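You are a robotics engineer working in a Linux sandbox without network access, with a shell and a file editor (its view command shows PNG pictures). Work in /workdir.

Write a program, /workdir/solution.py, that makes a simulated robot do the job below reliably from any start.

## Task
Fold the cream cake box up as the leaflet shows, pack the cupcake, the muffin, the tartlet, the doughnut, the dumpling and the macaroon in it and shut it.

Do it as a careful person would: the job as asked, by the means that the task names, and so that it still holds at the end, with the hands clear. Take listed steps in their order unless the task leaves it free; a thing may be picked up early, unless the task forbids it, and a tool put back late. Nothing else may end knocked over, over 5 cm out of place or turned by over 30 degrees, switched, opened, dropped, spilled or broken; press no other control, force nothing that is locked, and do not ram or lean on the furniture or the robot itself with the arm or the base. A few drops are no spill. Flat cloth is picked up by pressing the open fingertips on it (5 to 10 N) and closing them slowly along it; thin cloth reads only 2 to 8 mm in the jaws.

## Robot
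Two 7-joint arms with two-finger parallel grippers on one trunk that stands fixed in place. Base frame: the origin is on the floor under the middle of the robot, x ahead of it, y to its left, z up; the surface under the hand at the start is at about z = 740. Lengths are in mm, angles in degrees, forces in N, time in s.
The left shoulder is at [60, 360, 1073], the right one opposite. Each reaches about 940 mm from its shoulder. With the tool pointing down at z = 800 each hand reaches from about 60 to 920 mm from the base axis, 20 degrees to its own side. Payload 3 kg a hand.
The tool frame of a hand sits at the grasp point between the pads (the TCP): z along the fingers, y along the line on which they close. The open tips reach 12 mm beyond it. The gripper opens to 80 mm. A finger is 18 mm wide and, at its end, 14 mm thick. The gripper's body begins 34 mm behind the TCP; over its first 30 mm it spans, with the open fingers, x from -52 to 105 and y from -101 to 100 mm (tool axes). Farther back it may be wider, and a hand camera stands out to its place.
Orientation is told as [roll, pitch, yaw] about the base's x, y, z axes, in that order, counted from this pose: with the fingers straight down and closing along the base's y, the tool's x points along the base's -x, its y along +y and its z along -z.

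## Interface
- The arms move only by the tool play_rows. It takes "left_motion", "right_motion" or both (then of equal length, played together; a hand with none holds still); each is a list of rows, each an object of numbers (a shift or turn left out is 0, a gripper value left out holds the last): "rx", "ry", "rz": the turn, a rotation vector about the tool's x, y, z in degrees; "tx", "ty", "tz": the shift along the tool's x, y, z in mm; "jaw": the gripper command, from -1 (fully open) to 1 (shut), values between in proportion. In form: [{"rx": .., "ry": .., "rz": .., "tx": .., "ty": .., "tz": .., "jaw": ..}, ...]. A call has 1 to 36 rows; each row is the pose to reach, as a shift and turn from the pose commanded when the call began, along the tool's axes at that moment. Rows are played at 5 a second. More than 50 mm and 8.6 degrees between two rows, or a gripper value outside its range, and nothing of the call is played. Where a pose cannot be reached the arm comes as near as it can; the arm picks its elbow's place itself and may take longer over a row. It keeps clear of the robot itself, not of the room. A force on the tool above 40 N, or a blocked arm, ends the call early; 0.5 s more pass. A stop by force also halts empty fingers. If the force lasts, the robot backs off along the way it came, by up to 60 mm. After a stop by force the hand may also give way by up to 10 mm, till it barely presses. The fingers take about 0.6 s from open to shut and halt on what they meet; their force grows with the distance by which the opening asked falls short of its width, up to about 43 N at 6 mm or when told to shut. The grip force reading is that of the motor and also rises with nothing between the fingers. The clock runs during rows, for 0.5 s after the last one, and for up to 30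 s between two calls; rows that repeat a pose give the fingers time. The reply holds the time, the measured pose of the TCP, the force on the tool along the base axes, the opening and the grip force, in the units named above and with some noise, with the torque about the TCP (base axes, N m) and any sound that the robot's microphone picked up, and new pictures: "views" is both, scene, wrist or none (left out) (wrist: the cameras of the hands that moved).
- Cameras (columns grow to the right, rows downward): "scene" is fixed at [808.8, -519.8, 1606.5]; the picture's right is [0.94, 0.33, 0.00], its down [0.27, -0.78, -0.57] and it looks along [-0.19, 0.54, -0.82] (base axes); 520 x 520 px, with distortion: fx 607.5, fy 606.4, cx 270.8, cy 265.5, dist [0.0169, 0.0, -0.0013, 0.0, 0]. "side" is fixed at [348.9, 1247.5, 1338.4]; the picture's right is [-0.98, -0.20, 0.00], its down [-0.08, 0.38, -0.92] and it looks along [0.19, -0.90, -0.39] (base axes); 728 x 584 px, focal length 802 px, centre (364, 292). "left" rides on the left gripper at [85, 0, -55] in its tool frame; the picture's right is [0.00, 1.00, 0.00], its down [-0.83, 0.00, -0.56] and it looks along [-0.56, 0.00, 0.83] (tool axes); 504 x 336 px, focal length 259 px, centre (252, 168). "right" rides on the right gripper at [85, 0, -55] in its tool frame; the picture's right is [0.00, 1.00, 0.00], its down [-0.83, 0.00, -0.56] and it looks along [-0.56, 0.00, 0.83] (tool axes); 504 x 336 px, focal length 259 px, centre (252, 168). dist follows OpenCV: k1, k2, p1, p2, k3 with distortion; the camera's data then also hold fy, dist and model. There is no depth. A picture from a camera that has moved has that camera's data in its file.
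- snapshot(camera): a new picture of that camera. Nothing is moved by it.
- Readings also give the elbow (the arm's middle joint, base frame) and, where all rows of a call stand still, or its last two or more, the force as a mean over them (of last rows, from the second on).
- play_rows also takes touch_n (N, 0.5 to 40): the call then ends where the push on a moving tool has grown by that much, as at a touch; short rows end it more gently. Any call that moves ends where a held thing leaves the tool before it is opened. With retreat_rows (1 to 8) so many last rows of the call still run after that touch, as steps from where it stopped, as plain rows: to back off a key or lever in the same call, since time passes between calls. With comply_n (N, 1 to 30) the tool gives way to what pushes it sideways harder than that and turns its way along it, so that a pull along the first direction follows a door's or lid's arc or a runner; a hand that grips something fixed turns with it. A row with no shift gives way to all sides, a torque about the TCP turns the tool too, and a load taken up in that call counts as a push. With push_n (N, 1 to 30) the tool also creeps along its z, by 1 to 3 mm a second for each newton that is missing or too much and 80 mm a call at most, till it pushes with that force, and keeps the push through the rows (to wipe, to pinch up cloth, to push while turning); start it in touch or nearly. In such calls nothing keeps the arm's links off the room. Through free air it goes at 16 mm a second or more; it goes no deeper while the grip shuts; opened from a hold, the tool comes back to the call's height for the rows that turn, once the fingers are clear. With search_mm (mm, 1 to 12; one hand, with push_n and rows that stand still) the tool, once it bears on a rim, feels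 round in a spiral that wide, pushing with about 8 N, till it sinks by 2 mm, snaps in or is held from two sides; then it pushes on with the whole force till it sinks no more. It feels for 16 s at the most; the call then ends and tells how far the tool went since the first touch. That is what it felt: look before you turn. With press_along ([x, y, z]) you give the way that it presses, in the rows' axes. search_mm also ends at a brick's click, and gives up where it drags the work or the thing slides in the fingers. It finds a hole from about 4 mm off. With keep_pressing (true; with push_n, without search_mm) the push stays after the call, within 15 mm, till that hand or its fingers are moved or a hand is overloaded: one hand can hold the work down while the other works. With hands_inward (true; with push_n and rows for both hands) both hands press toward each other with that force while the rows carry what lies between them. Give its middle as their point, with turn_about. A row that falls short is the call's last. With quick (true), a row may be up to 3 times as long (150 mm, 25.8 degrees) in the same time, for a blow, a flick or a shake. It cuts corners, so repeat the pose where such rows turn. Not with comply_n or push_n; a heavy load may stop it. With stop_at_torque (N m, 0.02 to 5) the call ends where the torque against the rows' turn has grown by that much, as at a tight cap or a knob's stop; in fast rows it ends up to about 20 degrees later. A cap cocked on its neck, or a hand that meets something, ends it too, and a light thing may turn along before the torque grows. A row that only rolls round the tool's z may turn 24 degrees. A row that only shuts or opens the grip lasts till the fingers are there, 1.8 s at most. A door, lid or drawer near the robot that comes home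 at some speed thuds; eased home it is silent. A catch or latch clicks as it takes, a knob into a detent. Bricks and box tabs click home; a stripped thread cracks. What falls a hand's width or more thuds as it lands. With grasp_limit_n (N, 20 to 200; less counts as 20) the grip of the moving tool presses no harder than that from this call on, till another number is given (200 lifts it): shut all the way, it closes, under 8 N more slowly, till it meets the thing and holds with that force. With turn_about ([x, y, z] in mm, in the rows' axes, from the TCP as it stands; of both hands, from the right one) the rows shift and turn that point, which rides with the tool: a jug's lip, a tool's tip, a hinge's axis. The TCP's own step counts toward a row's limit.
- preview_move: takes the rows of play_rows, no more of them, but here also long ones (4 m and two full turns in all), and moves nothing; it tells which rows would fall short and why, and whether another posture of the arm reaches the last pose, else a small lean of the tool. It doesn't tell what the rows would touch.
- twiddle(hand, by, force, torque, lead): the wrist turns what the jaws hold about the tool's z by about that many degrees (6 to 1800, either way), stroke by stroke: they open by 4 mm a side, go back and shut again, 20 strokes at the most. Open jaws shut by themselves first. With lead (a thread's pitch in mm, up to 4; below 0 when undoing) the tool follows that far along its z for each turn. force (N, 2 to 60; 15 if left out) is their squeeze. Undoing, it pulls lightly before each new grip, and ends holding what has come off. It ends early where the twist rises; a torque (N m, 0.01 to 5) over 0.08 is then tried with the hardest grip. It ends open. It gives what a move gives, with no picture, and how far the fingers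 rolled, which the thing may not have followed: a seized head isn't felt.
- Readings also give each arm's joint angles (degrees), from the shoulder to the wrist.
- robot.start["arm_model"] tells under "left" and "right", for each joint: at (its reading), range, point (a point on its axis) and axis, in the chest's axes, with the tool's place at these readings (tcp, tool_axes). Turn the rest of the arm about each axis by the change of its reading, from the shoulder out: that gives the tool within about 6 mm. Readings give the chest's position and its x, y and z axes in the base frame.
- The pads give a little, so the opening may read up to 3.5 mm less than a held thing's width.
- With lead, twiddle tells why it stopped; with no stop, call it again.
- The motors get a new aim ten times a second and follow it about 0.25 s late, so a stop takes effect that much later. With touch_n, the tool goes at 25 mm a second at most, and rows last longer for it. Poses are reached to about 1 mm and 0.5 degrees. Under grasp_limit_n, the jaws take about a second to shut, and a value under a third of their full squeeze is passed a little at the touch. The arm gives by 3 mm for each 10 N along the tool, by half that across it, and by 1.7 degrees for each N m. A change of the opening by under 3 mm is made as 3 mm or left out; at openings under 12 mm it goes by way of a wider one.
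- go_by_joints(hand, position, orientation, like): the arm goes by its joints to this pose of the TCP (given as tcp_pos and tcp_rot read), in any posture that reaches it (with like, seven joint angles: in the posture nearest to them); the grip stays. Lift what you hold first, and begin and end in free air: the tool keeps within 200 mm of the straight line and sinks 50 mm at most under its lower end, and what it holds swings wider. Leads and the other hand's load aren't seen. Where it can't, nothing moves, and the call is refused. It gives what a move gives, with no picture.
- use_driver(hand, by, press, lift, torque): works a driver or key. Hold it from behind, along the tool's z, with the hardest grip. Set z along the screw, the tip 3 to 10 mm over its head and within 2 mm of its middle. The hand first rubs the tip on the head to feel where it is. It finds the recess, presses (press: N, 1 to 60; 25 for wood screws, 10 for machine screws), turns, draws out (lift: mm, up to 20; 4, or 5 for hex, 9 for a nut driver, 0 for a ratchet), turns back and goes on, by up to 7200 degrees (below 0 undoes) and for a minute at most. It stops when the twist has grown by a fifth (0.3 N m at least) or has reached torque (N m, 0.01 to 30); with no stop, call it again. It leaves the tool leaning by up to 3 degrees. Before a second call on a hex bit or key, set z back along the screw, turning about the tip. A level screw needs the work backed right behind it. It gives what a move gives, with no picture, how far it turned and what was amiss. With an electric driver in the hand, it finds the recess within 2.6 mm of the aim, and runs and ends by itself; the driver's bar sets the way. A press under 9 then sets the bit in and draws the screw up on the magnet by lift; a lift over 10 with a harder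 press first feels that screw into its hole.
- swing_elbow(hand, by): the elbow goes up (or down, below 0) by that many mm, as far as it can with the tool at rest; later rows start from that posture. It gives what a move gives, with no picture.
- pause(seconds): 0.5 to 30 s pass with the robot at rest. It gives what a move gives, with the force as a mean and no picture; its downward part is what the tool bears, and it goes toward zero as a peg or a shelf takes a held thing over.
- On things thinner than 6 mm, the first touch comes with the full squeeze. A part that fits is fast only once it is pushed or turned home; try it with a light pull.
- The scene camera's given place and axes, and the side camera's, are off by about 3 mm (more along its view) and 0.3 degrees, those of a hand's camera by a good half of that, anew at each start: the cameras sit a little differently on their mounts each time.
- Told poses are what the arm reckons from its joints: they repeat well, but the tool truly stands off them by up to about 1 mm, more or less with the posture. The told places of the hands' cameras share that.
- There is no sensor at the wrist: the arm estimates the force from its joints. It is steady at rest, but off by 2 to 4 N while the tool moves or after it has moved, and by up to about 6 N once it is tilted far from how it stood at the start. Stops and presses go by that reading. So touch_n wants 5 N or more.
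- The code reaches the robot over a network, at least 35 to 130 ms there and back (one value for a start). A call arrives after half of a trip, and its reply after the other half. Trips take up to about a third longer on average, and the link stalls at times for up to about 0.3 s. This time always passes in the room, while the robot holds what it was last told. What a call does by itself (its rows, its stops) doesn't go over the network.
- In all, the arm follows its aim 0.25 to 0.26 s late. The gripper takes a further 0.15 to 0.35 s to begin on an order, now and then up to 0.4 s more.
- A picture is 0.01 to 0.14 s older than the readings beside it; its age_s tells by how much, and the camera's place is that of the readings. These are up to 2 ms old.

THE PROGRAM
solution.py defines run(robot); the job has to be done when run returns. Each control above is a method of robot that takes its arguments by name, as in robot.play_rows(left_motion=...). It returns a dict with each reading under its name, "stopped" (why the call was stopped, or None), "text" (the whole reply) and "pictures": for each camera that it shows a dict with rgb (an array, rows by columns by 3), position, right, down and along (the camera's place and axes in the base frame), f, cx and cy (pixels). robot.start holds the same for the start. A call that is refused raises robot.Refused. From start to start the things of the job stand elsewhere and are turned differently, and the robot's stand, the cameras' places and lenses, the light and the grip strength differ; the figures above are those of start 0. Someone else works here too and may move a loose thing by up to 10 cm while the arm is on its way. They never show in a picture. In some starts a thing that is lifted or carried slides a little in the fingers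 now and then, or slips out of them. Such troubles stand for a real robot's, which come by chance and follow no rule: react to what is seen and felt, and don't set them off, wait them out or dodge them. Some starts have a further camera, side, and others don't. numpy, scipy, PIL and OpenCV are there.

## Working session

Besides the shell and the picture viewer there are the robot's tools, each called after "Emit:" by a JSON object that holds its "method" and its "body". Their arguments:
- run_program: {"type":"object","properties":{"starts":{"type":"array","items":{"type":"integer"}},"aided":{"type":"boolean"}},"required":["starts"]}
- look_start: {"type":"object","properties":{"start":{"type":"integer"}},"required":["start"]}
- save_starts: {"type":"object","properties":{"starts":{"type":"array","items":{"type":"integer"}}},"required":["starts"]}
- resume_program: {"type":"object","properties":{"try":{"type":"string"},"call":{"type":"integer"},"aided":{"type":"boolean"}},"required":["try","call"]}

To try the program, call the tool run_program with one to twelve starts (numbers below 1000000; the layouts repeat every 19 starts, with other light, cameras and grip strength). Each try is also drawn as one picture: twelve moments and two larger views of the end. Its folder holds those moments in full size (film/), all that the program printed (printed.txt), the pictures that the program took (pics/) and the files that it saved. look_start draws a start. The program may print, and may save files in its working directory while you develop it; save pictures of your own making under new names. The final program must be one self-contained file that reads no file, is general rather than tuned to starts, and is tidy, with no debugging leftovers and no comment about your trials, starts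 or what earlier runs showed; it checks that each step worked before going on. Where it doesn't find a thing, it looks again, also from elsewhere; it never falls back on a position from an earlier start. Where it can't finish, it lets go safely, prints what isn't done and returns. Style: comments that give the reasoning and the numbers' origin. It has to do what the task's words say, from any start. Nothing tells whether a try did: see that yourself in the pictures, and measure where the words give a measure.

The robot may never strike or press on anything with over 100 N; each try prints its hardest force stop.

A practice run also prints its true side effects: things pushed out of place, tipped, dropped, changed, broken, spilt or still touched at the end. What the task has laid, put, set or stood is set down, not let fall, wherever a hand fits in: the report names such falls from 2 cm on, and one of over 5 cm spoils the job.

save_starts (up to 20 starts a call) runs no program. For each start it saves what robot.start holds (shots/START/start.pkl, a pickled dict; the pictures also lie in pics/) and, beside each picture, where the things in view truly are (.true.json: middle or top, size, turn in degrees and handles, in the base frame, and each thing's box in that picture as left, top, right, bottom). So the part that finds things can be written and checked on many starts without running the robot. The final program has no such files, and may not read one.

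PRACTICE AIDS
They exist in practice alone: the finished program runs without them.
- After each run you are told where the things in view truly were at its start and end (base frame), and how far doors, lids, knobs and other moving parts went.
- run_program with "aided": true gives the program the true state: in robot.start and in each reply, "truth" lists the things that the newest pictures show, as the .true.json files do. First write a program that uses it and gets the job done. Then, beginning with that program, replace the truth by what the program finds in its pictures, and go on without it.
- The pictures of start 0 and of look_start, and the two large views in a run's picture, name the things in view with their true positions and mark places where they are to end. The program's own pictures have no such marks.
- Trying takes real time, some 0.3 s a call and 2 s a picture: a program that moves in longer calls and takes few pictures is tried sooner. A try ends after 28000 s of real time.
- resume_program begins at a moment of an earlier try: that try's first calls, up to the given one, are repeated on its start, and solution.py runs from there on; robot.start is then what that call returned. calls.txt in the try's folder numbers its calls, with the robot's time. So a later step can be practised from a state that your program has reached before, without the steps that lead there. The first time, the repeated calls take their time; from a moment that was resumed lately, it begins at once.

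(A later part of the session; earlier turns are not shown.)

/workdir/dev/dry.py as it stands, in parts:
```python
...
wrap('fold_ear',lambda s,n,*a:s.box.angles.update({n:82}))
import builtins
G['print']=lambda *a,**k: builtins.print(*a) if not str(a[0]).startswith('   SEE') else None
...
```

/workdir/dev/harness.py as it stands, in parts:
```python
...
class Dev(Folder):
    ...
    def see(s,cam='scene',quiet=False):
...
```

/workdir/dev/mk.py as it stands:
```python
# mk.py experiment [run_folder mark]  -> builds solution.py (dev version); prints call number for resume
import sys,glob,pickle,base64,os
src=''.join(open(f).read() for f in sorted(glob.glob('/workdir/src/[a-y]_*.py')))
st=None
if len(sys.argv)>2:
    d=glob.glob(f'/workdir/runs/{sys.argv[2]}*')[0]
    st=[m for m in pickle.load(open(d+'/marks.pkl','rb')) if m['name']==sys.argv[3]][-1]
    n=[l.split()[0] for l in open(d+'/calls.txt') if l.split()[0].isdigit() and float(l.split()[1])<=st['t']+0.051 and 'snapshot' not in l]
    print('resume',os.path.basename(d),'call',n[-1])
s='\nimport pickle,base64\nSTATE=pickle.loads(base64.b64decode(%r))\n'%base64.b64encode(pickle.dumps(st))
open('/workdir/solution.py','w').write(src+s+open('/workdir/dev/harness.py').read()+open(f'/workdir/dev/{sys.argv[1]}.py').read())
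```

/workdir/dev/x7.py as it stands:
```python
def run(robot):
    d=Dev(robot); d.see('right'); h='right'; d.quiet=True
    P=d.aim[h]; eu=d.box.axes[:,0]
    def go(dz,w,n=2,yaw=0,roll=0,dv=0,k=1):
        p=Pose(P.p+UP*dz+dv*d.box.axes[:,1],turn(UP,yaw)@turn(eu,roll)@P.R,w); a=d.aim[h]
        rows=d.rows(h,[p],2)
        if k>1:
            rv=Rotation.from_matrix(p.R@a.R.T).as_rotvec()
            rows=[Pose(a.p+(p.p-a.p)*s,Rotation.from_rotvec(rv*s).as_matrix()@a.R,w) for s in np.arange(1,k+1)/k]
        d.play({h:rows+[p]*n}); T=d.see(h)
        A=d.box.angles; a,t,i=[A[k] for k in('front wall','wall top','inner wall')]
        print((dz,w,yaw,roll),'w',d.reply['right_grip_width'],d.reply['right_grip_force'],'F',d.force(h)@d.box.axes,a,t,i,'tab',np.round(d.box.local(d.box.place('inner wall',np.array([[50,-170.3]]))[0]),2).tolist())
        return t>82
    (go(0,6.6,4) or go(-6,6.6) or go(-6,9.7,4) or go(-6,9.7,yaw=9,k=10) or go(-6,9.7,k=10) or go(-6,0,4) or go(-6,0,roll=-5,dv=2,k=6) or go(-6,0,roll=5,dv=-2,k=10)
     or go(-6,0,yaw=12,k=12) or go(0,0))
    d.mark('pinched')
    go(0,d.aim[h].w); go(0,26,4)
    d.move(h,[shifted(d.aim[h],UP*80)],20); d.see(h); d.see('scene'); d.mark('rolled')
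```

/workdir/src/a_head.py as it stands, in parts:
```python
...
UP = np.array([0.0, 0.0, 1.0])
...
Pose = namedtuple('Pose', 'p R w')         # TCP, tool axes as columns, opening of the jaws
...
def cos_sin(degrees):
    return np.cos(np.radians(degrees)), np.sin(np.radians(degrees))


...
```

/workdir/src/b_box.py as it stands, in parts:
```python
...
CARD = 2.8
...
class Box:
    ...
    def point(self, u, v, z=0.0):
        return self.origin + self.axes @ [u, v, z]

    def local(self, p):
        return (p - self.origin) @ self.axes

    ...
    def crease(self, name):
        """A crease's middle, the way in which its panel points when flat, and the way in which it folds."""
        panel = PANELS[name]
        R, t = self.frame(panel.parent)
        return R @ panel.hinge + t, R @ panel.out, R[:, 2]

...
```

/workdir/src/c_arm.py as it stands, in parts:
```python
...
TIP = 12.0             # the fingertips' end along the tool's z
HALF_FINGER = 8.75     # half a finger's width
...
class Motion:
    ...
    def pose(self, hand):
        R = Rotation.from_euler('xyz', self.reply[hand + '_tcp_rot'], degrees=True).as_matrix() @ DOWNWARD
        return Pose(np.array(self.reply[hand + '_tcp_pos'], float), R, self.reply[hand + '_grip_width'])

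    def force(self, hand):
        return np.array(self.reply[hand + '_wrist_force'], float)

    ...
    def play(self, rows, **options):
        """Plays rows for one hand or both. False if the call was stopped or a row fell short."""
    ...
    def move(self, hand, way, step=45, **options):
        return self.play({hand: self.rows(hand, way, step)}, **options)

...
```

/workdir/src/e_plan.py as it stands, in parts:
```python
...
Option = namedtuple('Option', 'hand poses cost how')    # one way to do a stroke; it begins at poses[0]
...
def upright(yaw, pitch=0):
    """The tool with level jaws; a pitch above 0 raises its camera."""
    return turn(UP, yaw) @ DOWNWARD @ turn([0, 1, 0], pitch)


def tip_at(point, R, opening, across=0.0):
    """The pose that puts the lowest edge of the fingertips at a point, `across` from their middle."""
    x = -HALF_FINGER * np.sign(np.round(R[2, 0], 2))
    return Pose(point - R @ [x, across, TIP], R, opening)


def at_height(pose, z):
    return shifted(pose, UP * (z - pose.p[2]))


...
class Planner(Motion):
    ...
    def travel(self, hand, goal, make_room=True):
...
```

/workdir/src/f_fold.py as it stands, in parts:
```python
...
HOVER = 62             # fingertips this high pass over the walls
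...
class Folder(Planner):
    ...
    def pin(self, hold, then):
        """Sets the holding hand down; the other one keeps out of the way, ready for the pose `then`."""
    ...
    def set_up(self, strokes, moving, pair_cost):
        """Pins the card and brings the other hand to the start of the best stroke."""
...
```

Emit:
{"method": "resume_program", "body": {"try": "047_start0", "call": 248, "aided": true}}

```text
start 0: the program ran to its end; ended at 488 s after 54 calls; force stops 0; side effects: order box is still touched; picture: runs/050_start0/film.png
truly, at the start (base frame, mm): cream cake box middle [572.0, 117.0, 741.0], turned 1.0 degrees; cupcake middle [590.0, -228.0, 754.0], turned -3.0 degrees; cream cake box inside top [572.0, 119.0, 743.0], turned 1.0 degrees; muffin middle [720.0, -254.0, 755.0], turned -153.0 degrees; tartlet middle [611.0, -96.0, 752.0], turned 5.0 degrees; doughnut middle [448.0, -168.0, 754.0], turned 89.0 degrees; dumpling middle [528.0, -154.0, 755.0], turned -11.0 degrees; macaroon middle [733.0, -76.0, 755.0], turned 81.0 degrees; cream cake box left side middle [452.0, 115.0, 741.0], turned to 0.0 degrees (shut 90.0, open 0.0); cream cake box back wall middle [570.0, 215.0, 741.0], turned to -0.0 degrees (shut 90.0, open 0.0); cream cake box left back ear middle [450.0, 212.0, 741.0], turned to 0.0 degrees (shut 90.0, open 0.0); cream cake box front wall middle [574.0, 19.0, 741.0], turned to -0.0 degrees (shut 90.0, open 0.0); cream cake box left front ear middle [454.0, 14.0, 741.0], turned to -0.0 degrees (shut 90.0, open 0.0); cream cake box lid middle [569.0, 308.0, 741.0], turned to 0.0 degrees (shut 90.0, open 0.0); cream cake box left lid wing middle [458.0, 309.0, 741.0], turned to 0.0 degrees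 (shut 90.0, open 0.0); cream cake box wall top middle [575.0, -6.0, 741.0], turned to -0.0 degrees (shut 90.0, open 0.0)
truly, at the end (base frame, mm): cream cake box middle [571.0, 120.0, 741.0], turned -3.0 degrees; cupcake middle [590.0, -228.0, 754.0], turned -3.0 degrees; cream cake box inside top [571.0, 122.0, 743.0], turned -3.0 degrees; muffin middle [720.0, -254.0, 755.0], turned -153.0 degrees; tartlet middle [611.0, -96.0, 752.0], turned 5.0 degrees; doughnut middle [448.0, -168.0, 754.0], turned 89.0 degrees; dumpling middle [528.0, -154.0, 755.0], turned -11.0 degrees; macaroon middle [733.0, -76.0, 755.0], turned 81.0 degrees; cream cake box right back ear middle [650.0, 189.0, 763.0], turned to 90.8 degrees (shut 90.0, open 0.0); cream cake box right side middle [671.0, 116.0, 763.0], turned to 88.7 degrees (shut 90.0, open 0.0); cream cake box back wall middle [576.0, 219.0, 742.0], turned to 0.2 degrees (shut 90.0, open 0.0); cream cake box left lid wing middle [470.0, 320.0, 742.0], turned to 0.2 degrees (shut 90.0, open 0.0); cream cake box left back ear middle [500.0, 200.0, 764.0], turned to 83.5 degrees (shut 90.0, open 0.0); cream cake box inner wall middle [568.0, 51.0, 764.0], turned to 97.9 degrees (shut 90.0, open 0.0); cream cake box wall top middle [568.0, 47.0, 785.0], turned to 81.0 degrees (shut 90.0, open 0.0); cream cake box front wall middle [568.0, 44.0, 763.0], turned to 89.4 degrees (shut 90.0, open 0.0)
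truly, parts that move: cream cake box left side turns from 90 (shut) to 0 (open) degrees: 0 at the start, 0 to 88.8 on the way, 88.4 at the end; cream cake box back wall turns from 90 (shut) to 0 (open) degrees: -0 at the start, -0 to 0.2 on the way, 0.2 at the end; cream cake box left back ear turns from 90 (shut) to 0 (open) degrees: 0 at the start, 0 to 83.5 on the way, 83.5 at the end; cream cake box front wall turns from 90 (shut) to 0 (open) degrees: -0 at the start, -0 to 89.4 on the way, 89.4 at the end; cream cake box left front ear turns from 90 (shut) to 0 (open) degrees: -0 at the start, -0 to -0 on the way, -0 at the end; cream cake box lid turns from 90 (shut) to 0 (open) degrees: 0 at the start, -0.3 to 0 on the way, -0.3 at the end; cream cake box left lid wing turns from 90 (shut) to 0 (open) degrees: 0 at the start, 0 to 0.2 on the way, 0.2 at the end; cream cake box wall top turns from 90 (shut) to 0 (open) degrees: -0 at the start, -0 to 81 on the way, 81 at the end
resync left
   SEE right {} [[579.0, 123.0, 742.0], -1.0, 0] 10
  PAIR ('left', -180, 0) [-55, -1, 0] hold ('right', 60, 0) (-80, -18) 1.1 s
  r 411.8 [-80.2 -18.4  14.7] e [ 3.   3.1 13.9] F [ 3.1 -1.5 27.9] T [ 2.  3. -0.] w 0.0 | oF [-1.   1.   0.4]
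   SEE left {'left side': 88.4} [[572.0, 121.0, 741.0], -2.0, 0] 10
  l 416.4 [ 55.6 265.4  13.9] e [0.6 0.  2.2] F [-0.3  1.1  5.7] T [ 1. -2.  0.] w 75.8 | oF [ 3.1 -1.7 28. ]
  l 418.4 [ 56.7 258.1  14.6] e [1.7 5.7 0.7] F [ 4.  11.5 -0.8] T [ 1. -1. -3.] w 77.1 | oF [ 1.9 -3.4 29. ]
   SEE left {} [[572.0, 120.0, 741.0], -3.0, 0] 10
   SEE left {'right side': 88.7} [[572.0, 120.0, 741.0], -3.0, 0] 10
# lid up 427.3 real 36
   SEE left {} [[572.0, 121.0, 741.0], -3.0, 0] 10
   SEE left {} [[572.0, 121.0, 741.0], -3.0, 0] 10
   SEE left {} [[572.0, 121.0, 741.0], -3.0, 0] 10
   SEE left {} [[572.0, 121.0, 741.0], -3.0, 0] 10
# flap 440.0 real 56
  PAIR ('left', -45, 0) [1] hold ('right', 0, 0) (-80, -18) 0.6 s
  r 453.3 [-80.2 -17.7  14.4] e [ 2.9  3.9 13.6] F [ 0.9 -0.8 25.7] T [ 1. -0. -0.] w 0.0 | oF [0.7 2.3 0.3]
   SEE left {} [[571.0, 121.0, 741.0], -3.0, 0] 10
   SEE left {} [[571.0, 121.0, 741.0], -3.0, 0] 10
   SEE left {} [[571.0, 121.0, 741.0], -3.0, 0] 10
   SEE left {} [[571.0, 121.0, 741.0], -3.0, 0] 10
   SEE left {} [[571.0, 121.0, 741.0], -3.0, 0] 10
   SEE left {} [[571.0, 121.0, 741.0], -3.0, 0] 10
# right lid wing 464.6 real 88
  PAIR ('left', 45, 0) [1] hold ('right', 90, 0) (55, 52) 0.8 s
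  r 477.6 [54.3 52.3 14.1] e [ 2.6  3.7 13.3] F [-0.5  2.3 21. ] T [ 1. -2.  0.] w 0.0 | oF [-0.   0.8 -0.8]
   SEE left {} [[571.0, 120.0, 741.0], -3.0, 0] 10
   SEE left {} [[571.0, 120.0, 741.0], -3.0, 0] 10
   SEE left {} [[571.0, 120.0, 741.0], -3.0, 0] 10
   SEE left {} [[571.0, 120.0, 741.0], -3.0, 0] 10
   SEE left {} [[571.0, 120.0, 741.0], -3.0, 0] 10
   SEE left {} [[571.0, 120.0, 741.0], -3.0, 0] 10
# left lid wing 488.0 real 116
```

```bash
cd /workdir && head -34 runs/035_start0/printed.txt | cut -c1-170; grep -n "PAIR" runs/037_start0/printed.txt | tail -1; tail -42 runs/037_start0/printed.txt | cut -c1-150
```

```text
   SEE scene {} [[572.0, 117.0, 741.0], 1.0, 0] 10
  PAIR ('left', -90, 0) [-50, -1, 0] hold ('right', 150, -17) (80, -18) 6.7 s
  r 17.4 [ 75.4 -15.9  16.6] e [ 3.4  2.5 13.8] F [-1.3 -0.6 28.1] T [ 2. -2.  0.] w 0.0 | oF [-1.7 -0.6  0.5]
   SEE left {} [[572.0, 117.0, 741.0], 1.0, 0] 10
  l 23.8 [-108.8   49.4   14. ] e [-0.4 -0.6  2.3] F [-1.3  2.5  6. ] T [ 0. -2.  2.] w 76.2 | oF [-1.2 -0.3 27.9]
  l 25.2 [-103.2   49.8   14. ] e [-1.9 -0.2  0. ] F [-6.8  2.3  1.3] T [ 1. -3. -1.] w 76.5 | oF [-1.2 -0.4 27.5]
  l 26.5 [-102.    50.    14.7] e [-6.6  1.3 -1.8] F [-17.2   6.7   1.4] T [-1. -0. -3.] w 77.4 | oF [14.2 -2.2 25.3]
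  r 26.5 [ 75.3 -15.9  16.5] e [10.9 -1.7 15.1] F [14.2 -2.2 25.3] T [ 1. -4.  0.] w 0.0 | oF [-17.2   6.7   1.4]
  l 27.3 [-101.8   50.1   14.9] e [-8.   1.8 -2.3] F [-17.7   5.8  -0.1] T [-0. -0. -3.] w 77.8 | oF [16.5 -3.8 26.6]
  r 27.3 [ 74.2 -16.   16.7] e [11.8 -3.  15.7] F [16.5 -3.8 26.6] T [-0. -4.  0.] w 0.0 | oF [-17.7   5.8  -0.1]
  l 28.0 [-101.5   50.1   14.9] e [-9.1  2.1 -2.9] F [-21.4   8.    0.2] T [-0. -0. -3.] w 78.4 | oF [16.6 -5.5 26.8]
  r 28.0 [ 73.3 -15.7  16.5] e [12.7 -3.6 15.8] F [16.6 -5.5 26.8] T [-0. -4.  1.] w 0.0 | oF [-21.4   8.    0.2]
  r 30.4 [ 72.2 -15.4  16.5] e [ 0.2  3.1 13.7] F [-9.7 -1.8 29.7] T [ 1.  1. -1.] w 0.0 | oF [0.  1.9 0.8]
   SEE left {'left side': 7.4} [[572.0, 117.0, 741.0], 1.0, 0] 10
   SEE left {} [[572.0, 117.0, 741.0], 1.0, 0] 10
  l 34.0 [-108.8   49.9   14. ] e [-0.5 -0.1  2.3] F [-1.2  1.6  5.9] T [ 0. -2.  1.] w 76.2 | oF [-8.4 -1.8 29.3]
  l 36.9 [-100.6   49.5   16. ] e [-7.3  1.3 -1.4] F [-15.5   6.9   1.8] T [-0.  2. -2.] w 77.8 | oF [14.2 -4.3 27.6]
  r 36.9 [ 73.  -15.4  16.5] e [11.4 -2.8 15.7] F [14.2 -4.3 27.6] T [ 0. -3.  1.] w 0.0 | oF [-15.5   6.9   1.8]
  l 37.8 [-99.3  49.4  16.7] e [-8.3  1.8 -1.7] F [-21.    6.6   2.2] T [-1.  1. -2.] w 78.4 | oF [18.1 -6.3 28. ]
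  r 37.8 [ 71.1 -14.7  16.8] e [12.3 -3.8 16.5] F [18.1 -6.3 28. ] T [ 0. -4.  0.] w 0.0 | oF [-21.    6.6   2.2]
  l 40.2 [-81.6  48.6  36.2] e [-1.5 -0.1 -0.4] F [-5.   1.7 -1.3] T [-1. -3.  0.] w 76.5 | oF [-5.   0.6 28.4]
  r 40.2 [ 73.5 -15.7  16.5] e [ 1.5  2.8 13.7] F [-5.   0.6 28.4] T [ 3. -1. -1.] w 0.0 | oF [-5.   1.7 -1.3]
   SEE left {'left side': 53.1} [[576.0, 118.0, 741.0], 0.0, 0] 10
   SEE left {'left side': 24.3} [[576.0, 118.0, 741.0], 0.0, 0] 10
# left break 41.9 real 65
  PAIR ('right', 90, 0) [0, -1, 0] hold ('left', -30, -17) (-80, 52) 6.1 s
  l 55.2 [-75.7  49.4  16.9] e [ 4.5 -2.1 14.1] F [ 2.   0.3 33.1] T [ 1. -2.  2.] w 0.0 | oF [-0.4  1.7  0.8]
   SEE right {} [[577.0, 118.0, 741.0], 0.0, 0] 10
  r 61.5 [102.6  -0.9  13.5] e [ 1.2 -0.9  0.6] F [4.7 1.3 2.2] T [ 1. -0. -1.] w 76.8 | oF [ 0.9  0.4 33.5]
  r 62.9 [101.2  -1.   13.8] e [ 8.3 -5.1  2.7] F [17.4 -4.4  1.8] T [-1. -2. -2.] w 78.4 | oF [-15.    2.2  31.2]
  l 62.9 [-76.9  49.3  16.8] e [-2.6 -1.4 11.2] F [-15.    2.2  31.2] T [0. 2. 2.] w 0.0 | oF [17.4 -4.4  1.8]
  r 63.6 [100.5  -1.4  14.4] e [ 9.5 -6.4  3.7] F [22.6 -4.3  0.9] T [-1. -4. -3.] w 79.0 | oF [-17.6   1.7  32.4]
  l 63.6 [-77.   49.3  16.8] e [-4.2 -1.2 10.6] F [-17.6   1.7  32.4] T [-0.  2.  2.] w 0.0 | oF [22.6 -4.3  0.9]
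  l 65.9 [-77.4  49.4  17. ] e [ 3.8 -2.1 14.2] F [-0.4  1.3 33.5] T [-2. -1. -0.] w 0.0 | oF [ 0.9 -0.1  1.2]
35:  PAIR ('right', 0, 0) [-20, -1, 0] hold ('left', -150, -17) (62, 235) 6.0 s
   SEE right {'left back ear': 84.0, 'left side': 73.5} [[575.0, 116.0, 742.0], -1.0, 0] 10
# left back 252.9 real 220
  PAIR ('right', 0, 0) [-20, -1, 0] hold ('left', -150, -17) (62, 235) 6.0 s
   SEE right {} [[575.0, 116.0, 742.0], -1.0, 0] 10
  r 263.4 [ -20.1 -133.1   13.4] e [-0.1  0.3  1.7] F [-0.1 -1.6  8.3] T [ 2. -1.  0.] w 76.2 | oF [-4.  -1.1 31.7]
  r 264.8 [ -19.5 -128.5   13.4] e [ 0.5 -2.1  0. ] F [-0.4 -7.8  5.8] T [ 3. -2. -1.] w 76.8 | oF [-3.6 -1.1 31.5]
  r 266.1 [ -20.2 -127.3   14. ] e [ 0.2 -8.  -1.1] F [ -1.  -19.6   4.5] T [ 3. -1. -1.] w 78.1 | oF [-2.1 15.8 30.1]
  l 266.1 [ 58.4 231.1  16.7] e [ 6.3  7.  14.3] F [-2.1 15.8 30.1] T [ 4. -4. -1.] w 0.0 | oF [ -1.  -19.6   4.5]
  l 268.3 [ 58.5 229.9  16.9] e [ 5.5 -2.7 14.1] F [-3.6 -3.  30.6] T [ 2. -5.  1.] w 0.0 | oF [-2.3 -0.9  0. ]
   SEE right {'wall top': 0.8, 'inner wall': -1.1} [[574.0, 115.0, 742.0], -1.0, 0] 10
   SEE right {} [[574.0, 115.0, 742.0], -1.0, 0] 10
  r 272.3 [ -19.7 -133.1   13.5] e [0.3 0.3 1.8] F [-1.1 -1.3  6.2] T [ 4. -1.  2.] w 76.5 | oF [-3.5 -3.1 30.7]
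  r 273.6 [ -19.6 -128.7   13.6] e [ 0.4 -2.3  0.1] F [-2.4 -9.2  5.4] T [ 4. -4.  0.] w 76.8 | oF [-3.6 -2.8 30.6]
  r 275.0 [ -20.2 -127.    13.9] e [ 0.2 -6.9 -1.1] F [ -2.8 -18.9   3.7] T [ 2. -3. -1.] w 78.1 | oF [-0.4 12.2 28.1]
  l 275.0 [ 59.6 231.1  16.9] e [ 6.4  5.1 14.4] F [-0.4 12.2 28.1] T [ 3. -5. -0.] w 0.0 | oF [ -2.8 -18.9   3.7]
  l 277.3 [ 59.6 231.3  16.9] e [ 5.6 -2.3 14.1] F [-3.9 -2.7 30.4] T [ 1. -4.  1.] w 0.0 | oF [-1.8 -2.1  1.1]
   SEE right {'front wall': -0.8} [[573.0, 116.0, 742.0], -1.0, 0] 10
   SEE right {} [[573.0, 116.0, 742.0], -1.0, 0] 10
  r 281.3 [ -20.  -133.2   13.5] e [0.  0.2 1.8] F [-0.7  0.6  6.4] T [ 2. -0.  1.] w 76.5 | oF [-3.5 -2.6 30.3]
  r 282.6 [ -19.8 -128.5   13.8] e [ 0.2 -2.1  0.3] F [-1.3 -7.4  4.1] T [ 1. -0. -0.] w 76.8 | oF [-3.3 -2.2 30.2]
  r 284.0 [ -19.6 -127.6   14.2] e [ 0.8 -8.5 -1. ] F [ -3.5 -20.    3.9] T [-0. -2. -1.] w 78.4 | oF [-1.3 14.3 28.5]
  l 284.0 [ 60.6 230.2  16.9] e [ 6.6  6.4 14.5] F [-1.3 14.3 28.5] T [ 3. -4.  0.] w 0.0 | oF [ -3.5 -20.    3.9]
  l 286.1 [ 60.6 230.4  16.9] e [ 5.6 -2.2 14.1] F [-3.7 -2.1 30.1] T [ 1. -4.  1.] w 0.0 | oF [ 1.2 -2.   0.9]
   SEE right {'wall top': 3.2} [[572.0, 116.0, 742.0], -2.0, 0] 10
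   SEE right {} [[572.0, 116.0, 742.0], -2.0, 0] 10
  r 290.1 [ -19.9 -133.3   13.3] e [0.1 0.1 1.6] F [ 0.9 -1.6  6.3] T [1. 1. 0.] w 76.5 | oF [-3.6 -2.3 30.2]
  r 291.5 [ -20.2 -128.6   13.4] e [-0.2 -2.2  0.1] F [ 0.7 -7.3  3.8] T [ 4. -2. -0.] w 76.8 | oF [-3.5 -2.  30.2]
  r 292.8 [ -20.1 -127.    14. ] e [ 0.4 -7.9 -1.1] F [ -2.4 -21.3   3. ] T [ 2. -1. -0.] w 78.4 | oF [-1.3 14.  28.6]
  l 292.8 [ 57.6 231.2  16.9] e [ 6.5  6.6 14.5] F [-1.3 14.  28.6] T [ 3. -4.  0.] w 0.0 | oF [ -2.4 -21.3   3. ]
  l 295.0 [ 57.6 231.4  16.9] e [ 5.6 -2.1 14.1] F [-4.4 -1.  30.7] T [ 1. -4.  1.] w 0.0 | oF [-0.7 -2.4  1.8]
   SEE right {'inner wall': 12.3, 'wall top': 22.2, 'front wall': 31.1} [[572.0, 116.0, 742.0], -2.0, 0] 10
   SEE right {'inner wall': 1.2, 'wall top': 7.8, 'front wall': 10.8} [[572.0, 116.0, 742.0], -2.0, 0] 10
  r 299.0 [ -20.5 -132.9   13.9] e [-0.5  0.5  2.2] F [-0.5 -0.4  6.8] T [ 3. -1.  0.] w 76.5 | oF [-4.5 -0.6 30.7]
  r 300.3 [ -20.  -127.    14.7] e [ 0.  -0.6  0.8] F [ 0.2 -4.8  3.9] T [ 4. -2.  1.] w 76.5 | oF [-4.6 -0.6 30.5]
  r 301.5 [ -19.8 -126.6   14.7] e [ 0.2 -3.2  0.8] F [-0.4 -9.1  4.4] T [ 4. -2.  2.] w 77.1 | oF [-4.5 -0.1 30.7]
  r 302.8 [ -19.6 -125.    14.8] e [ 0.8 -7.9 -0.6] F [ -4.1 -21.2   6. ] T [ 3. -1. -0.] w 78.7 | oF [-1.  15.2 28.3]
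  l 302.8 [ 57.7 231.8  16.9] e [ 6.6  5.9 14.5] F [-1.  15.2 28.3] T [ 2. -4.  1.] w 0.0 | oF [ -4.1 -21.2   6. ]
  r 305.0 [-20.9 -93.5  77.4] e [-0.9 -1.1 -0.8] F [-0.9 -4.6  1.8] T [ 1. -1. -0.] w 76.8 | oF [-1.1  0.4 29.5]
  l 305.0 [ 57.8 231.7  16.9] e [ 5.8 -1.9 14.1] F [-1.1  0.4 29.5] T [ 1. -4.  2.] w 0.0 | oF [-0.9 -4.6  1.8]
   SEE right {'inner wall': 8.2, 'wall top': 17.8, 'front wall': 34.5} [[571.0, 117.0, 746.0], -2.0, 4] 10
   SEE right {'inner wall': 1.2, 'wall top': 7.9, 'front wall': 12.5} [[571.0, 117.0, 742.0], -2.0, 0] 10
# front break 307.0 real 303
```

```bash
cd /workdir
cat > dev/x10.py <<'E'
def run(robot):
    d=Dev(robot); d.see(); name='left side'; L=42; h='left'
    def face(kind,rho,r,z,along=-25):
        m,out,_=d.box0.crease(name); p=m+along*np.cross(UP,out)+r*out+(z-CARD/2)*UP
        c,s=cos_sin(rho); o,zz=c*out-s*UP,-(c*UP+s*out)
        if kind=='pad':
            y=-o; R=np.column_stack([np.cross(y,zz),y,zz]); return Pose(p-TIP*zz-38*o,R,76)
        R=np.column_stack([o,np.cross(zz,o),zz]); return Pose(p-TIP*zz+HALF_FINGER*o,R,60)
    d.box0=d.box
    hold=Option('right',[tip_at(d.box.point(55,0,CARD),upright(d.box.yaw+120,-17),0)],0,(55,0))
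    d.pin(hold,face('pad',2,L+5,HOVER)); d.quiet=True
    for kind,N0,N1,rmax in(('pad',5,5,2),('pad',5,12,2),('pad',5,12,20),('pad',5,22,20),('x',5,5,0),('x',5,12,0),('x',5,12,20),('x',5,22,20),('x',5,22,35)):
        d.see(h); d.box0=d.box; r0=2 if kind=='pad' else 0; T=14 if kind=='pad' else 17.5
        g=face(kind,r0,L+5,30)
        if abs(g.w-d.aim[h].w)>1: d.move(h,[at_height(d.aim[h],max(d.aim[h].p[2],830)),at_height(g,830)])
        d.move(h,[g]); d.play({h:[face(kind,r0,L+5,z) for z in(12,5,3,1.5,0,-1)]})
        z0=d.pose(h).p[2]-face(kind,r0,L,0).p[2]
        d.move(h,[face(kind,r0,L-2.5,z0)],2)
        print('==',kind,N0,N1,rmax,'z0',round(z0,1),'F',d.force(h)@d.box.axes)
        for z in (1,2,3.5,5,7,9) if rmax<35 else (1,2,3.5,5,7,9,12,16,20,25):
            rho=min(rmax,r0+np.degrees(np.arcsin(min(z/T,1)))); N=np.interp(z,(0,5),(N0,N1)); dl=0.45*N+0.5*max(0,N-11)+L-np.sqrt(L*L-z*z)
            d.move(h,[face(kind,rho,L-dl,z0+z)],3); t=d.see(h)
            P=d.pose(h); e=P.p+P.R@([0,-P.w/2,TIP] if kind=='pad' else [-HALF_FINGER,0,TIP]); a=d.box.angles[name]
            print('  z',z,'rho',round(rho),'tip',d.box0.local(e)[[0,2]],'edge',round(L*np.sin(np.radians(a)),1),'F',(d.force(h)@d.box.axes)[[0,2]],t['']['centre'])
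        d.move(h,[face(kind,rho,L+6,z0+z)],3)
E
python3 dev/mk.py x10
```

```text
(no output)
```

Emit:
{"method": "run_program", "body": {"starts": [0], "aided": true}}

```text
start 0: the program crashed; ended at 14 s after 8 calls; force stops 0; side effects: order box is still touched; picture: runs/051_start0/film.png
truly, at the start (base frame, mm): cream cake box middle [572.0, 117.0, 741.0], turned 1.0 degrees; cupcake middle [590.0, -228.0, 754.0], turned -3.0 degrees; cream cake box inside top [572.0, 119.0, 743.0], turned 1.0 degrees; muffin middle [720.0, -254.0, 755.0], turned -153.0 degrees; tartlet middle [611.0, -96.0, 752.0], turned 5.0 degrees; doughnut middle [448.0, -168.0, 754.0], turned 89.0 degrees; dumpling middle [528.0, -154.0, 755.0], turned -11.0 degrees; macaroon middle [733.0, -76.0, 755.0], turned 81.0 degrees; cream cake box left side middle [452.0, 115.0, 741.0], turned to 0.0 degrees (shut 90.0, open 0.0); cream cake box back wall middle [570.0, 215.0, 741.0], turned to -0.0 degrees (shut 90.0, open 0.0); cream cake box left back ear middle [450.0, 212.0, 741.0], turned to 0.0 degrees (shut 90.0, open 0.0); cream cake box front wall middle [574.0, 19.0, 741.0], turned to -0.0 degrees (shut 90.0, open 0.0); cream cake box left front ear middle [454.0, 14.0, 741.0], turned to -0.0 degrees (shut 90.0, open 0.0); cream cake box lid middle [569.0, 308.0, 741.0], turned to 0.0 degrees (shut 90.0, open 0.0); cream cake box left lid wing middle [458.0, 309.0, 741.0], turned to 0.0 degrees (shut 90.0, open 0.0); cream cake box wall top middle [575.0, -6.0, 741.0], turned to -0.0 degrees (shut 90.0, open 0.0)
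truly, at the end (base frame, mm): cream cake box middle [572.0, 117.0, 741.0], turned 1.0 degrees; cupcake middle [590.0, -228.0, 754.0], turned -3.0 degrees; cream cake box inside top [572.0, 119.0, 743.0], turned 1.0 degrees; muffin middle [720.0, -254.0, 755.0], turned -153.0 degrees; tartlet middle [611.0, -96.0, 752.0], turned 5.0 degrees; doughnut middle [448.0, -168.0, 754.0], turned 89.0 degrees; dumpling middle [528.0, -154.0, 755.0], turned -11.0 degrees; macaroon middle [733.0, -76.0, 755.0], turned 81.0 degrees; cream cake box right side middle [693.0, 119.0, 741.0], turned to 0.0 degrees (shut 90.0, open 0.0); cream cake box back wall middle [570.0, 215.0, 741.0], turned to 0.0 degrees (shut 90.0, open 0.0); cream cake box front wall middle [574.0, 19.0, 742.0], turned to 0.0 degrees (shut 90.0, open 0.0); cream cake box left back ear middle [450.0, 212.0, 741.0], turned to 0.0 degrees (shut 90.0, open 0.0); cream cake box right back ear middle [691.0, 217.0, 741.0], turned to 0.0 degrees (shut 90.0, open 0.0); cream cake box left side middle [452.0, 115.0, 741.0], turned to 0.0 degrees (shut 90.0, open 0.0); cream cake box right front ear middle [695.0, 19.0, 742.0], turned to 0.0 degrees (shut 90.0, open 0.0); cream cake box wall top middle [575.0, -6.0, 742.0], turned to -0.0 degrees (shut 90.0, open 0.0)
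truly, parts that move: cream cake box left side turns from 90 (shut) to 0 (open) degrees: 0 at the start, 0 to 0 on the way, 0 at the end; cream cake box back wall turns from 90 (shut) to 0 (open) degrees: -0 at the start, -0 to -0 on the way, 0 at the end; cream cake box left back ear turns from 90 (shut) to 0 (open) degrees: 0 at the start, 0 to 0 on the way, 0 at the end; cream cake box front wall turns from 90 (shut) to 0 (open) degrees: -0 at the start, -0 to -0 on the way, 0 at the end; cream cake box left front ear turns from 90 (shut) to 0 (open) degrees: -0 at the start, -0 to -0 on the way, -0 at the end; cream cake box lid turns from 90 (shut) to 0 (open) degrees: 0 at the start, 0 to 0 on the way, 0 at the end; cream cake box left lid wing turns from 90 (shut) to 0 (open) degrees: 0 at the start, 0 to 0 on the way, 0 at the end; cream cake box wall top turns from 90 (shut) to 0 (open) degrees: -0 at the start, -0 to -0 on the way, -0 at the end
   SEE scene {} [[572.0, 117.0, 741.0], 1.0, 0] 10
  r 10.2 [52.2  3.7 16.1] e [ 3.3  2.5 13.3] F [-0.2  1.6 23.3] T [ 1. -2.  2.] w 0.0 | oF [-1.4  2.2  1.5]
  TXT ['left hand out of reach, approached as far as the arm can: row 9 (row 9: the arm would meet the other arm; short by 30.0 mm and 4
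  TXT ['left hand out of reach, approached as far as the arm can: row 1 (row 1: the arm would meet the other arm; short by 34.0 mm and 2
Traceback (most recent call last):
  File "solution.py", line 769, in run
    d.move(h,[g]); d.play({h:[face(kind,r0,L+5,z) for z in(12,5,3,1.5,0,-1)]})
                   ~~~~~~^^^^^^^^^^^^^^^^^^^^^^^^^^^^^^^^^^^^^^^^^^^^^^^^^^^^^
  File "solution.py", line 741, in play
    ok=super().play(rows,**k)
  File "solution.py", line 315, in play
    self.reply = self.robot.play_rows(**motion, **options)
                 ~~~~~~~~~~~~~~~~~~~~^^^^^^^^^^^^^^^^^^^^^
Refused: row 1 steps farther than a row can; nothing moved
```

```bash
cd /workdir && head -36 runs/051_start0/printed.txt | cut -c1-100
```

```text
   SEE scene {} [[572.0, 117.0, 741.0], 1.0, 0] 10
  r 10.2 [52.2  3.7 16.1] e [ 3.3  2.5 13.3] F [-0.2  1.6 23.3] T [ 1. -2.  2.] w 0.0 | oF [-1.4  2.
  TXT ['left hand out of reach, approached as far as the arm can: row 9 (row 9: the arm would meet t
  TXT ['left hand out of reach, approached as far as the arm can: row 1 (row 1: the arm would meet t
Traceback (most recent call last):
  File "solution.py", line 769, in run
    d.move(h,[g]); d.play({h:[face(kind,r0,L+5,z) for z in(12,5,3,1.5,0,-1)]})
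                   ~~~~~~^^^^^^^^^^^^^^^^^^^^^^^^^^^^^^^^^^^^^^^^^^^^^^^^^^^^^
  File "solution.py", line 741, in play
    ok=super().play(rows,**k)
  File "solution.py", line 315, in play
    self.reply = self.robot.play_rows(**motion, **options)
                 ~~~~~~~~~~~~~~~~~~~~^^^^^^^^^^^^^^^^^^^^^
Refused: row 1 steps farther than a row can; nothing moved
```

```bash
cd /workdir && python3 - <<'E'
p='/workdir/dev/x10.py'; s=open(p).read()
s=s.replace("h='left'","h='right'").replace("along=-25","along=40").replace("y=-o; R","y=o; R").replace("[0,-P.w/2,TIP]","[0,P.w/2,TIP]")
s=s.replace("""    hold=Option('right',[tip_at(d.box.point(55,0,CARD),upright(d.box.yaw+120,-17),0)],0,(55,0))
    d.pin(hold,face('pad',2,L+5,HOVER)); d.quiet=True
""","""    d.set_up([Option(h,[face('pad',2,L+5,HOVER),face('pad',2,L,0),face('x',0,L,0),face('pad',20,L,9)],0,(0,))],{name:30},lambda a,b:abs(b.how[0]-55)/10+abs(b.how[1]+25)/10); d.quiet=True
""")
open(p,'w').write(s)
E
python3 dev/mk.py x10; sed -i 's/^import builtins/import builtins/' dev/dry.py; python3 dev/dry.py 0 2>&1 | head -4
```

```text
===== 0
  PAIR ('right', 90, 0) [0] hold ('left', 60, 35) (55, -18) 1.3 s
GIVEUP the card is not pinned
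```

Emit:
{"method": "run_program", "body": {"starts": [0], "aided": true}}

```text
start 0: the program crashed; ended at 8 s after 3 calls; force stops 0; side effects: order box is still touched; picture: runs/052_start0/film.png
truly, at the start (base frame, mm): cream cake box middle [572.0, 117.0, 741.0], turned 1.0 degrees; cupcake middle [590.0, -228.0, 754.0], turned -3.0 degrees; cream cake box inside top [572.0, 119.0, 743.0], turned 1.0 degrees; muffin middle [720.0, -254.0, 755.0], turned -153.0 degrees; tartlet middle [611.0, -96.0, 752.0], turned 5.0 degrees; doughnut middle [448.0, -168.0, 754.0], turned 89.0 degrees; dumpling middle [528.0, -154.0, 755.0], turned -11.0 degrees; macaroon middle [733.0, -76.0, 755.0], turned 81.0 degrees; cream cake box left side middle [452.0, 115.0, 741.0], turned to 0.0 degrees (shut 90.0, open 0.0); cream cake box back wall middle [570.0, 215.0, 741.0], turned to -0.0 degrees (shut 90.0, open 0.0); cream cake box left back ear middle [450.0, 212.0, 741.0], turned to 0.0 degrees (shut 90.0, open 0.0); cream cake box front wall middle [574.0, 19.0, 741.0], turned to -0.0 degrees (shut 90.0, open 0.0); cream cake box left front ear middle [454.0, 14.0, 741.0], turned to -0.0 degrees (shut 90.0, open 0.0); cream cake box lid middle [569.0, 308.0, 741.0], turned to 0.0 degrees (shut 90.0, open 0.0); cream cake box left lid wing middle [458.0, 309.0, 741.0], turned to 0.0 degrees (shut 90.0, open 0.0); cream cake box wall top middle [575.0, -6.0, 741.0], turned to -0.0 degrees (shut 90.0, open 0.0)
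truly, at the end (base frame, mm): cream cake box middle [572.0, 117.0, 741.0], turned 1.0 degrees; cupcake middle [590.0, -228.0, 754.0], turned -3.0 degrees; cream cake box inside top [572.0, 119.0, 743.0], turned 1.0 degrees; muffin middle [720.0, -254.0, 755.0], turned -153.0 degrees; tartlet middle [611.0, -96.0, 752.0], turned 5.0 degrees; doughnut middle [448.0, -168.0, 754.0], turned 89.0 degrees; dumpling middle [528.0, -154.0, 755.0], turned -11.0 degrees; macaroon middle [733.0, -76.0, 755.0], turned 81.0 degrees; cream cake box right side middle [693.0, 119.0, 741.0], turned to 0.0 degrees (shut 90.0, open 0.0); cream cake box front wall middle [574.0, 19.0, 742.0], turned to 0.0 degrees (shut 90.0, open 0.0); cream cake box right front ear middle [695.0, 19.0, 741.0], turned to 0.0 degrees (shut 90.0, open 0.0); cream cake box wall top middle [575.0, -6.0, 742.0], turned to -0.0 degrees (shut 90.0, open 0.0); cream cake box back wall middle [570.0, 215.0, 741.0], turned to 0.0 degrees (shut 90.0, open 0.0); cream cake box right back ear middle [691.0, 217.0, 741.0], turned to 0.0 degrees (shut 90.0, open 0.0); cream cake box inner wall middle [575.0, -31.0, 742.0], turned to -0.0 degrees (shut 90.0, open 0.0); cream cake box left side middle [452.0, 115.0, 741.0], turned to 0.0 degrees (shut 90.0, open 0.0)
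truly, parts that move: cream cake box left side turns from 90 (shut) to 0 (open) degrees: 0 at the start, 0 to 0 on the way, 0 at the end; cream cake box back wall turns from 90 (shut) to 0 (open) degrees: -0 at the start, -0 to -0 on the way, 0 at the end; cream cake box left back ear turns from 90 (shut) to 0 (open) degrees: 0 at the start, 0 to 0 on the way, 0 at the end; cream cake box front wall turns from 90 (shut) to 0 (open) degrees: -0 at the start, -0 to -0 on the way, 0 at the end; cream cake box left front ear turns from 90 (shut) to 0 (open) degrees: -0 at the start, -0 to -0 on the way, -0 at the end; cream cake box lid turns from 90 (shut) to 0 (open) degrees: 0 at the start, 0 to 0 on the way, 0 at the end; cream cake box left lid wing turns from 90 (shut) to 0 (open) degrees: 0 at the start, 0 to 0 on the way, 0 at the end; cream cake box wall top turns from 90 (shut) to 0 (open) degrees: -0 at the start, -0 to -0 on the way, -0 at the end
   SEE scene {} [[572.0, 117.0, 741.0], 1.0, 0] 10
  PAIR ('right', 90, 0) [0] hold ('left', 60, 35) (55, -18) 1.4 s
  l 8.2 [ 55.1 -18.3  17.7] e [ 4.5 -2.1 14.1] F [ 0.   1.7 30. ] T [-1. -2.  2.] w 0.0 | oF [-0.1  0.2  0.5]
Traceback (most recent call last):
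  File "solution.py", line 763, in run
    d.set_up([Option(h,[face('pad',2,L+5,HOVER),face('pad',2,L,0),face('x',0,L,0),face('pad',20,L,9)],0,(0,))],{name:30},lambda a,b:abs(b.how[0]-55)/10+abs(b.how[1]+25)/10); d.quiet=True
    ~~~~~~~~^^^^^^^^^^^^^^^^^^^^^^^^^^^^^^^^^^^^^^^^^^^^^^^^^^^^^^^^^^^^^^^^^^^^^^^^^^^^^^^^^^^^^^^^^^^^^^^^^^^^^^^^^^^^^^^^^^^^^^^^^^^^^^^^^^^^^^^^^^^^^^^^^^^^^^^^^^^^^^^^
  File "solution.py", line 569, in set_up
    self.travel(stroke.hand, stroke.poses[0], make_room=False)
    ~~~~~~~~~~~^^^^^^^^^^^^^^^^^^^^^^^^^^^^^^^^^^^^^^^^^^^^^^^
  File "solution.py", line 465, in travel
    raise GiveUp(f'there is no free way for the {hand} hand')
<run_path>.GiveUp: there is no free way for the right hand
```

```bash
cd /workdir && head -40 runs/052_start0/printed.txt | cut -c1-100
```

```text
   SEE scene {} [[572.0, 117.0, 741.0], 1.0, 0] 10
  PAIR ('right', 90, 0) [0] hold ('left', 60, 35) (55, -18) 1.4 s
  l 8.2 [ 55.1 -18.3  17.7] e [ 4.5 -2.1 14.1] F [ 0.   1.7 30. ] T [-1. -2.  2.] w 0.0 | oF [-0.1  
Traceback (most recent call last):
  File "solution.py", line 763, in run
    d.set_up([Option(h,[face('pad',2,L+5,HOVER),face('pad',2,L,0),face('x',0,L,0),face('pad',20,L,9)
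    ~~~~~~~~^^^^^^^^^^^^^^^^^^^^^^^^^^^^^^^^^^^^^^^^^^^^^^^^^^^^^^^^^^^^^^^^^^^^^^^^^^^^^^^^^^^^^^^^
  File "solution.py", line 569, in set_up
    self.travel(stroke.hand, stroke.poses[0], make_room=False)
    ~~~~~~~~~~~^^^^^^^^^^^^^^^^^^^^^^^^^^^^^^^^^^^^^^^^^^^^^^^
  File "solution.py", line 465, in travel
    raise GiveUp(f'there is no free way for the {hand} hand')
<run_path>.GiveUp: there is no free way for the right hand
```

```bash
cd /workdir && python3 - <<'E'
p='/workdir/dev/x10.py'; s=open(p).read()
a=s.index("    d.set_up("); b=s.index("    for kind")
s=s[:a]+"""    d.travel(h,face('pad',2,L+5,HOVER))
    hold=Option('left',[tip_at(d.box.point(60,45,CARD),upright(d.box.yaw+20,20),0)],0,(55,0))
    d.pin(hold,face('pad',2,L+5,HOVER)); d.quiet=True
"""+s[b:]
s=s.replace("along=40","along=-15")
s+="    print('real',time.time()-d.t0,time.strftime('%X',time.gmtime(d.t0)))\n"
open(p,'w').write(s)
E
python3 dev/mk.py x10
```

```text
(no output)
```

Emit:
{"method": "run_program", "body": {"starts": [0], "aided": true}}

```text
start 0: the program ran to its end; ended at 128 s after 168 calls; force stops 2, the hardest at 63 N; side effects: none; picture: runs/053_start0/film.png
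truly, at the start (base frame, mm): cream cake box middle [572.0, 117.0, 741.0], turned 1.0 degrees; cupcake middle [590.0, -228.0, 754.0], turned -3.0 degrees; cream cake box inside top [572.0, 119.0, 743.0], turned 1.0 degrees; muffin middle [720.0, -254.0, 755.0], turned -153.0 degrees; tartlet middle [611.0, -96.0, 752.0], turned 5.0 degrees; doughnut middle [448.0, -168.0, 754.0], turned 89.0 degrees; dumpling middle [528.0, -154.0, 755.0], turned -11.0 degrees; macaroon middle [733.0, -76.0, 755.0], turned 81.0 degrees; cream cake box left side middle [452.0, 115.0, 741.0], turned to 0.0 degrees (shut 90.0, open 0.0); cream cake box back wall middle [570.0, 215.0, 741.0], turned to -0.0 degrees (shut 90.0, open 0.0); cream cake box left back ear middle [450.0, 212.0, 741.0], turned to 0.0 degrees (shut 90.0, open 0.0); cream cake box front wall middle [574.0, 19.0, 741.0], turned to -0.0 degrees (shut 90.0, open 0.0); cream cake box left front ear middle [454.0, 14.0, 741.0], turned to -0.0 degrees (shut 90.0, open 0.0); cream cake box lid middle [569.0, 308.0, 741.0], turned to 0.0 degrees (shut 90.0, open 0.0); cream cake box left lid wing middle [458.0, 309.0, 741.0], turned to 0.0 degrees (shut 90.0, open 0.0); cream cake box wall top middle [575.0, -6.0, 741.0], turned to -0.0 degrees (shut 90.0, open 0.0)
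truly, at the end (base frame, mm): cream cake box middle [622.0, 126.0, 742.0], turned 4.0 degrees; cupcake middle [590.0, -228.0, 754.0], turned -3.0 degrees; cream cake box inside top [622.0, 128.0, 743.0], turned 4.0 degrees; muffin middle [720.0, -254.0, 755.0], turned -153.0 degrees; tartlet middle [611.0, -96.0, 752.0], turned 5.0 degrees; doughnut middle [448.0, -168.0, 754.0], turned 89.0 degrees; dumpling middle [528.0, -154.0, 755.0], turned -11.0 degrees; macaroon middle [733.0, -76.0, 755.0], turned 81.0 degrees; cream cake box left side middle [502.0, 118.0, 742.0], turned to 0.0 degrees (shut 90.0, open 0.0); cream cake box back wall middle [615.0, 224.0, 742.0], turned to -0.0 degrees (shut 90.0, open 0.0); cream cake box left back ear middle [495.0, 215.0, 742.0], turned to 0.0 degrees (shut 90.0, open 0.0); cream cake box right side middle [742.0, 134.0, 742.0], turned to 0.1 degrees (shut 90.0, open 0.0); cream cake box right back ear middle [736.0, 231.0, 742.0], turned to 0.1 degrees (shut 90.0, open 0.0); cream cake box left front ear middle [508.0, 18.0, 742.0], turned to 0.0 degrees (shut 90.0, open 0.0); cream cake box front wall middle [629.0, 28.0, 742.0], turned to 0.0 degrees (shut 90.0, open 0.0); cream cake box lid middle [609.0, 317.0, 741.0], turned to -0.0 degrees (shut 90.0, open 0.0)
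truly, parts that move: cream cake box left side turns from 90 (shut) to 0 (open) degrees: 0 at the start, 0 to 0.1 on the way, 0 at the end; cream cake box back wall turns from 90 (shut) to 0 (open) degrees: -0 at the start, -0 to -0 on the way, -0 at the end; cream cake box left back ear turns from 90 (shut) to 0 (open) degrees: 0 at the start, 0 to 0 on the way, 0 at the end; cream cake box front wall turns from 90 (shut) to 0 (open) degrees: -0 at the start, -0 to -0 on the way, 0 at the end; cream cake box left front ear turns from 90 (shut) to 0 (open) degrees: -0 at the start, -0 to -0 on the way, 0 at the end; cream cake box lid turns from 90 (shut) to 0 (open) degrees: 0 at the start, 0 to 0 on the way, -0 at the end; cream cake box left lid wing turns from 90 (shut) to 0 (open) degrees: 0 at the start, 0 to 0 on the way, 0 at the end; cream cake box wall top turns from 90 (shut) to 0 (open) degrees: -0 at the start, -0 to -0 on the way, -0 at the end
7 rho 0 tip [-138.3    6.5] edge -0.0 F [1.9 0.4] [592.0, 124.0, 742.0]
  z 9 rho 0 tip [-138.4    8.4] edge -0.0 F [2. 0.] [592.0, 124.0, 742.0]
== x 5 12 0 z0 -0.5 F [-1.2 -0.9  1.6]
  z 1 rho 0 tip [-138.     0.3] edge -0.0 F [-1.6  1.2] [597.0, 124.0, 742.0]
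  z 2 rho 0 tip [-137.4    1.9] edge -0.0 F [-0.6  1.1] [598.0, 124.0, 742.0]
  z 3.5 rho 0 tip [-136.8    2.9] edge -0.0 F [0.1 0.9] [598.0, 124.0, 742.0]
  z 5 rho 0 tip [-135.2    4.9] edge -0.0 F [0.6 0.4] [598.0, 124.0, 742.0]
  z 7 rho 0 tip [-135.3    6.5] edge -0.0 F [0.8 0. ] [598.0, 124.0, 742.0]
  z 9 rho 0 tip [-134.6    8.8] edge -0.0 F [ 0.3 -0.5] [598.0, 124.0, 742.0]
== x 5 12 20 z0 -0.2 F [-0.9  0.6  1.8]
  z 1 rho 3 tip [-138.6    1.8] edge -0.0 F [-0.2  0.9] [603.0, 125.0, 742.0]
  z 2 rho 7 tip [-137.5    2.4] edge -0.0 F [-0.3  1.8] [604.0, 125.0, 742.0]
  z 3.5 rho 12 tip [-136.9    3.7] edge 0.0 F [-0.3  2. ] [604.0, 125.0, 742.0]
  z 5 rho 17 tip [-134.9    4.6] edge 0.0 F [-0.8  0.4] [604.0, 125.0, 742.0]
  z 7 rho 20 tip [-134.7    6.7] edge 0.0 F [0.5 0.8] [604.0, 125.0, 742.0]
  z 9 rho 20 tip [-135.     9.1] edge 0.0 F [0.5 0.2] [604.0, 125.0, 742.0]
== x 5 22 20 z0 -0.4 F [-1.9 -0.   2.5]
  z 1 rho 3 tip [-137.6    1. ] edge 0.0 F [-0.7  1.8] [610.0, 126.0, 742.0]
  z 2 rho 7 tip [-135.2    2.3] edge 0.0 F [-0.5  2.1] [611.0, 126.0, 742.0]
  z 3.5 rho 12 tip [-130.8    3.3] edge -0.0 F [-0.3  1.3] [611.0, 125.0, 742.0]
  z 5 rho 17 tip [-125.5    4.9] edge 0.0 F [0. 1.] [612.0, 125.0, 742.0]
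  z 7 rho 20 tip [-125.4    6.4] edge 0.0 F [1.1 0.6] [612.0, 125.0, 742.0]
  z 9 rho 20 tip [-124.6    8.7] edge 0.0 F [0.1 0.2] [612.0, 125.0, 742.0]
== x 5 22 35 z0 -0.7 F [-1.6 -0.8  0.4]
  z 1 rho 3 tip [-137.4   -0. ] edge -0.0 F [0.6 1.7] [618.0, 126.0, 742.0]
  z 2 rho 7 tip [-136.1    1.5] edge -0.0 F [0.7 1.2] [619.0, 126.0, 742.0]
  z 3.5 rho 12 tip [-130.1    2.9] edge -0.0 F [-0.  2.] [622.0, 126.0, 742.0]
  z 5 rho 17 tip [-126.1    4.6] edge -0.0 F [0.6 1.3] [622.0, 126.0, 742.0]
  z 7 rho 24 tip [-124.6    6.1] edge 0.0 F [0.2 0.7] [622.0, 126.0, 742.0]
  z 9 rho 31 tip [-124.8    8.8] edge 0.0 F [1.2 0.7] [622.0, 126.0, 742.0]
  z 12 rho 35 tip [-124.1   11.3] edge 0.0 F [1.9 1. ] [622.0, 126.0, 742.0]
  z 16 rho 35 tip [-122.6   16.1] edge 0.0 F [1.2 0.3] [622.0, 126.0, 742.0]
  z 20 rho 35 tip [-120.3   19.6] edge 0.0 F [ 0.1 -0.3] [622.0, 126.0, 742.0]
  z 25 rho 35 tip [-117.6   24.7] edge 0.0 F [ 0.3 -1.4] [622.0, 126.0, 742.0]
real 144.9923598766327 23:49:13
```

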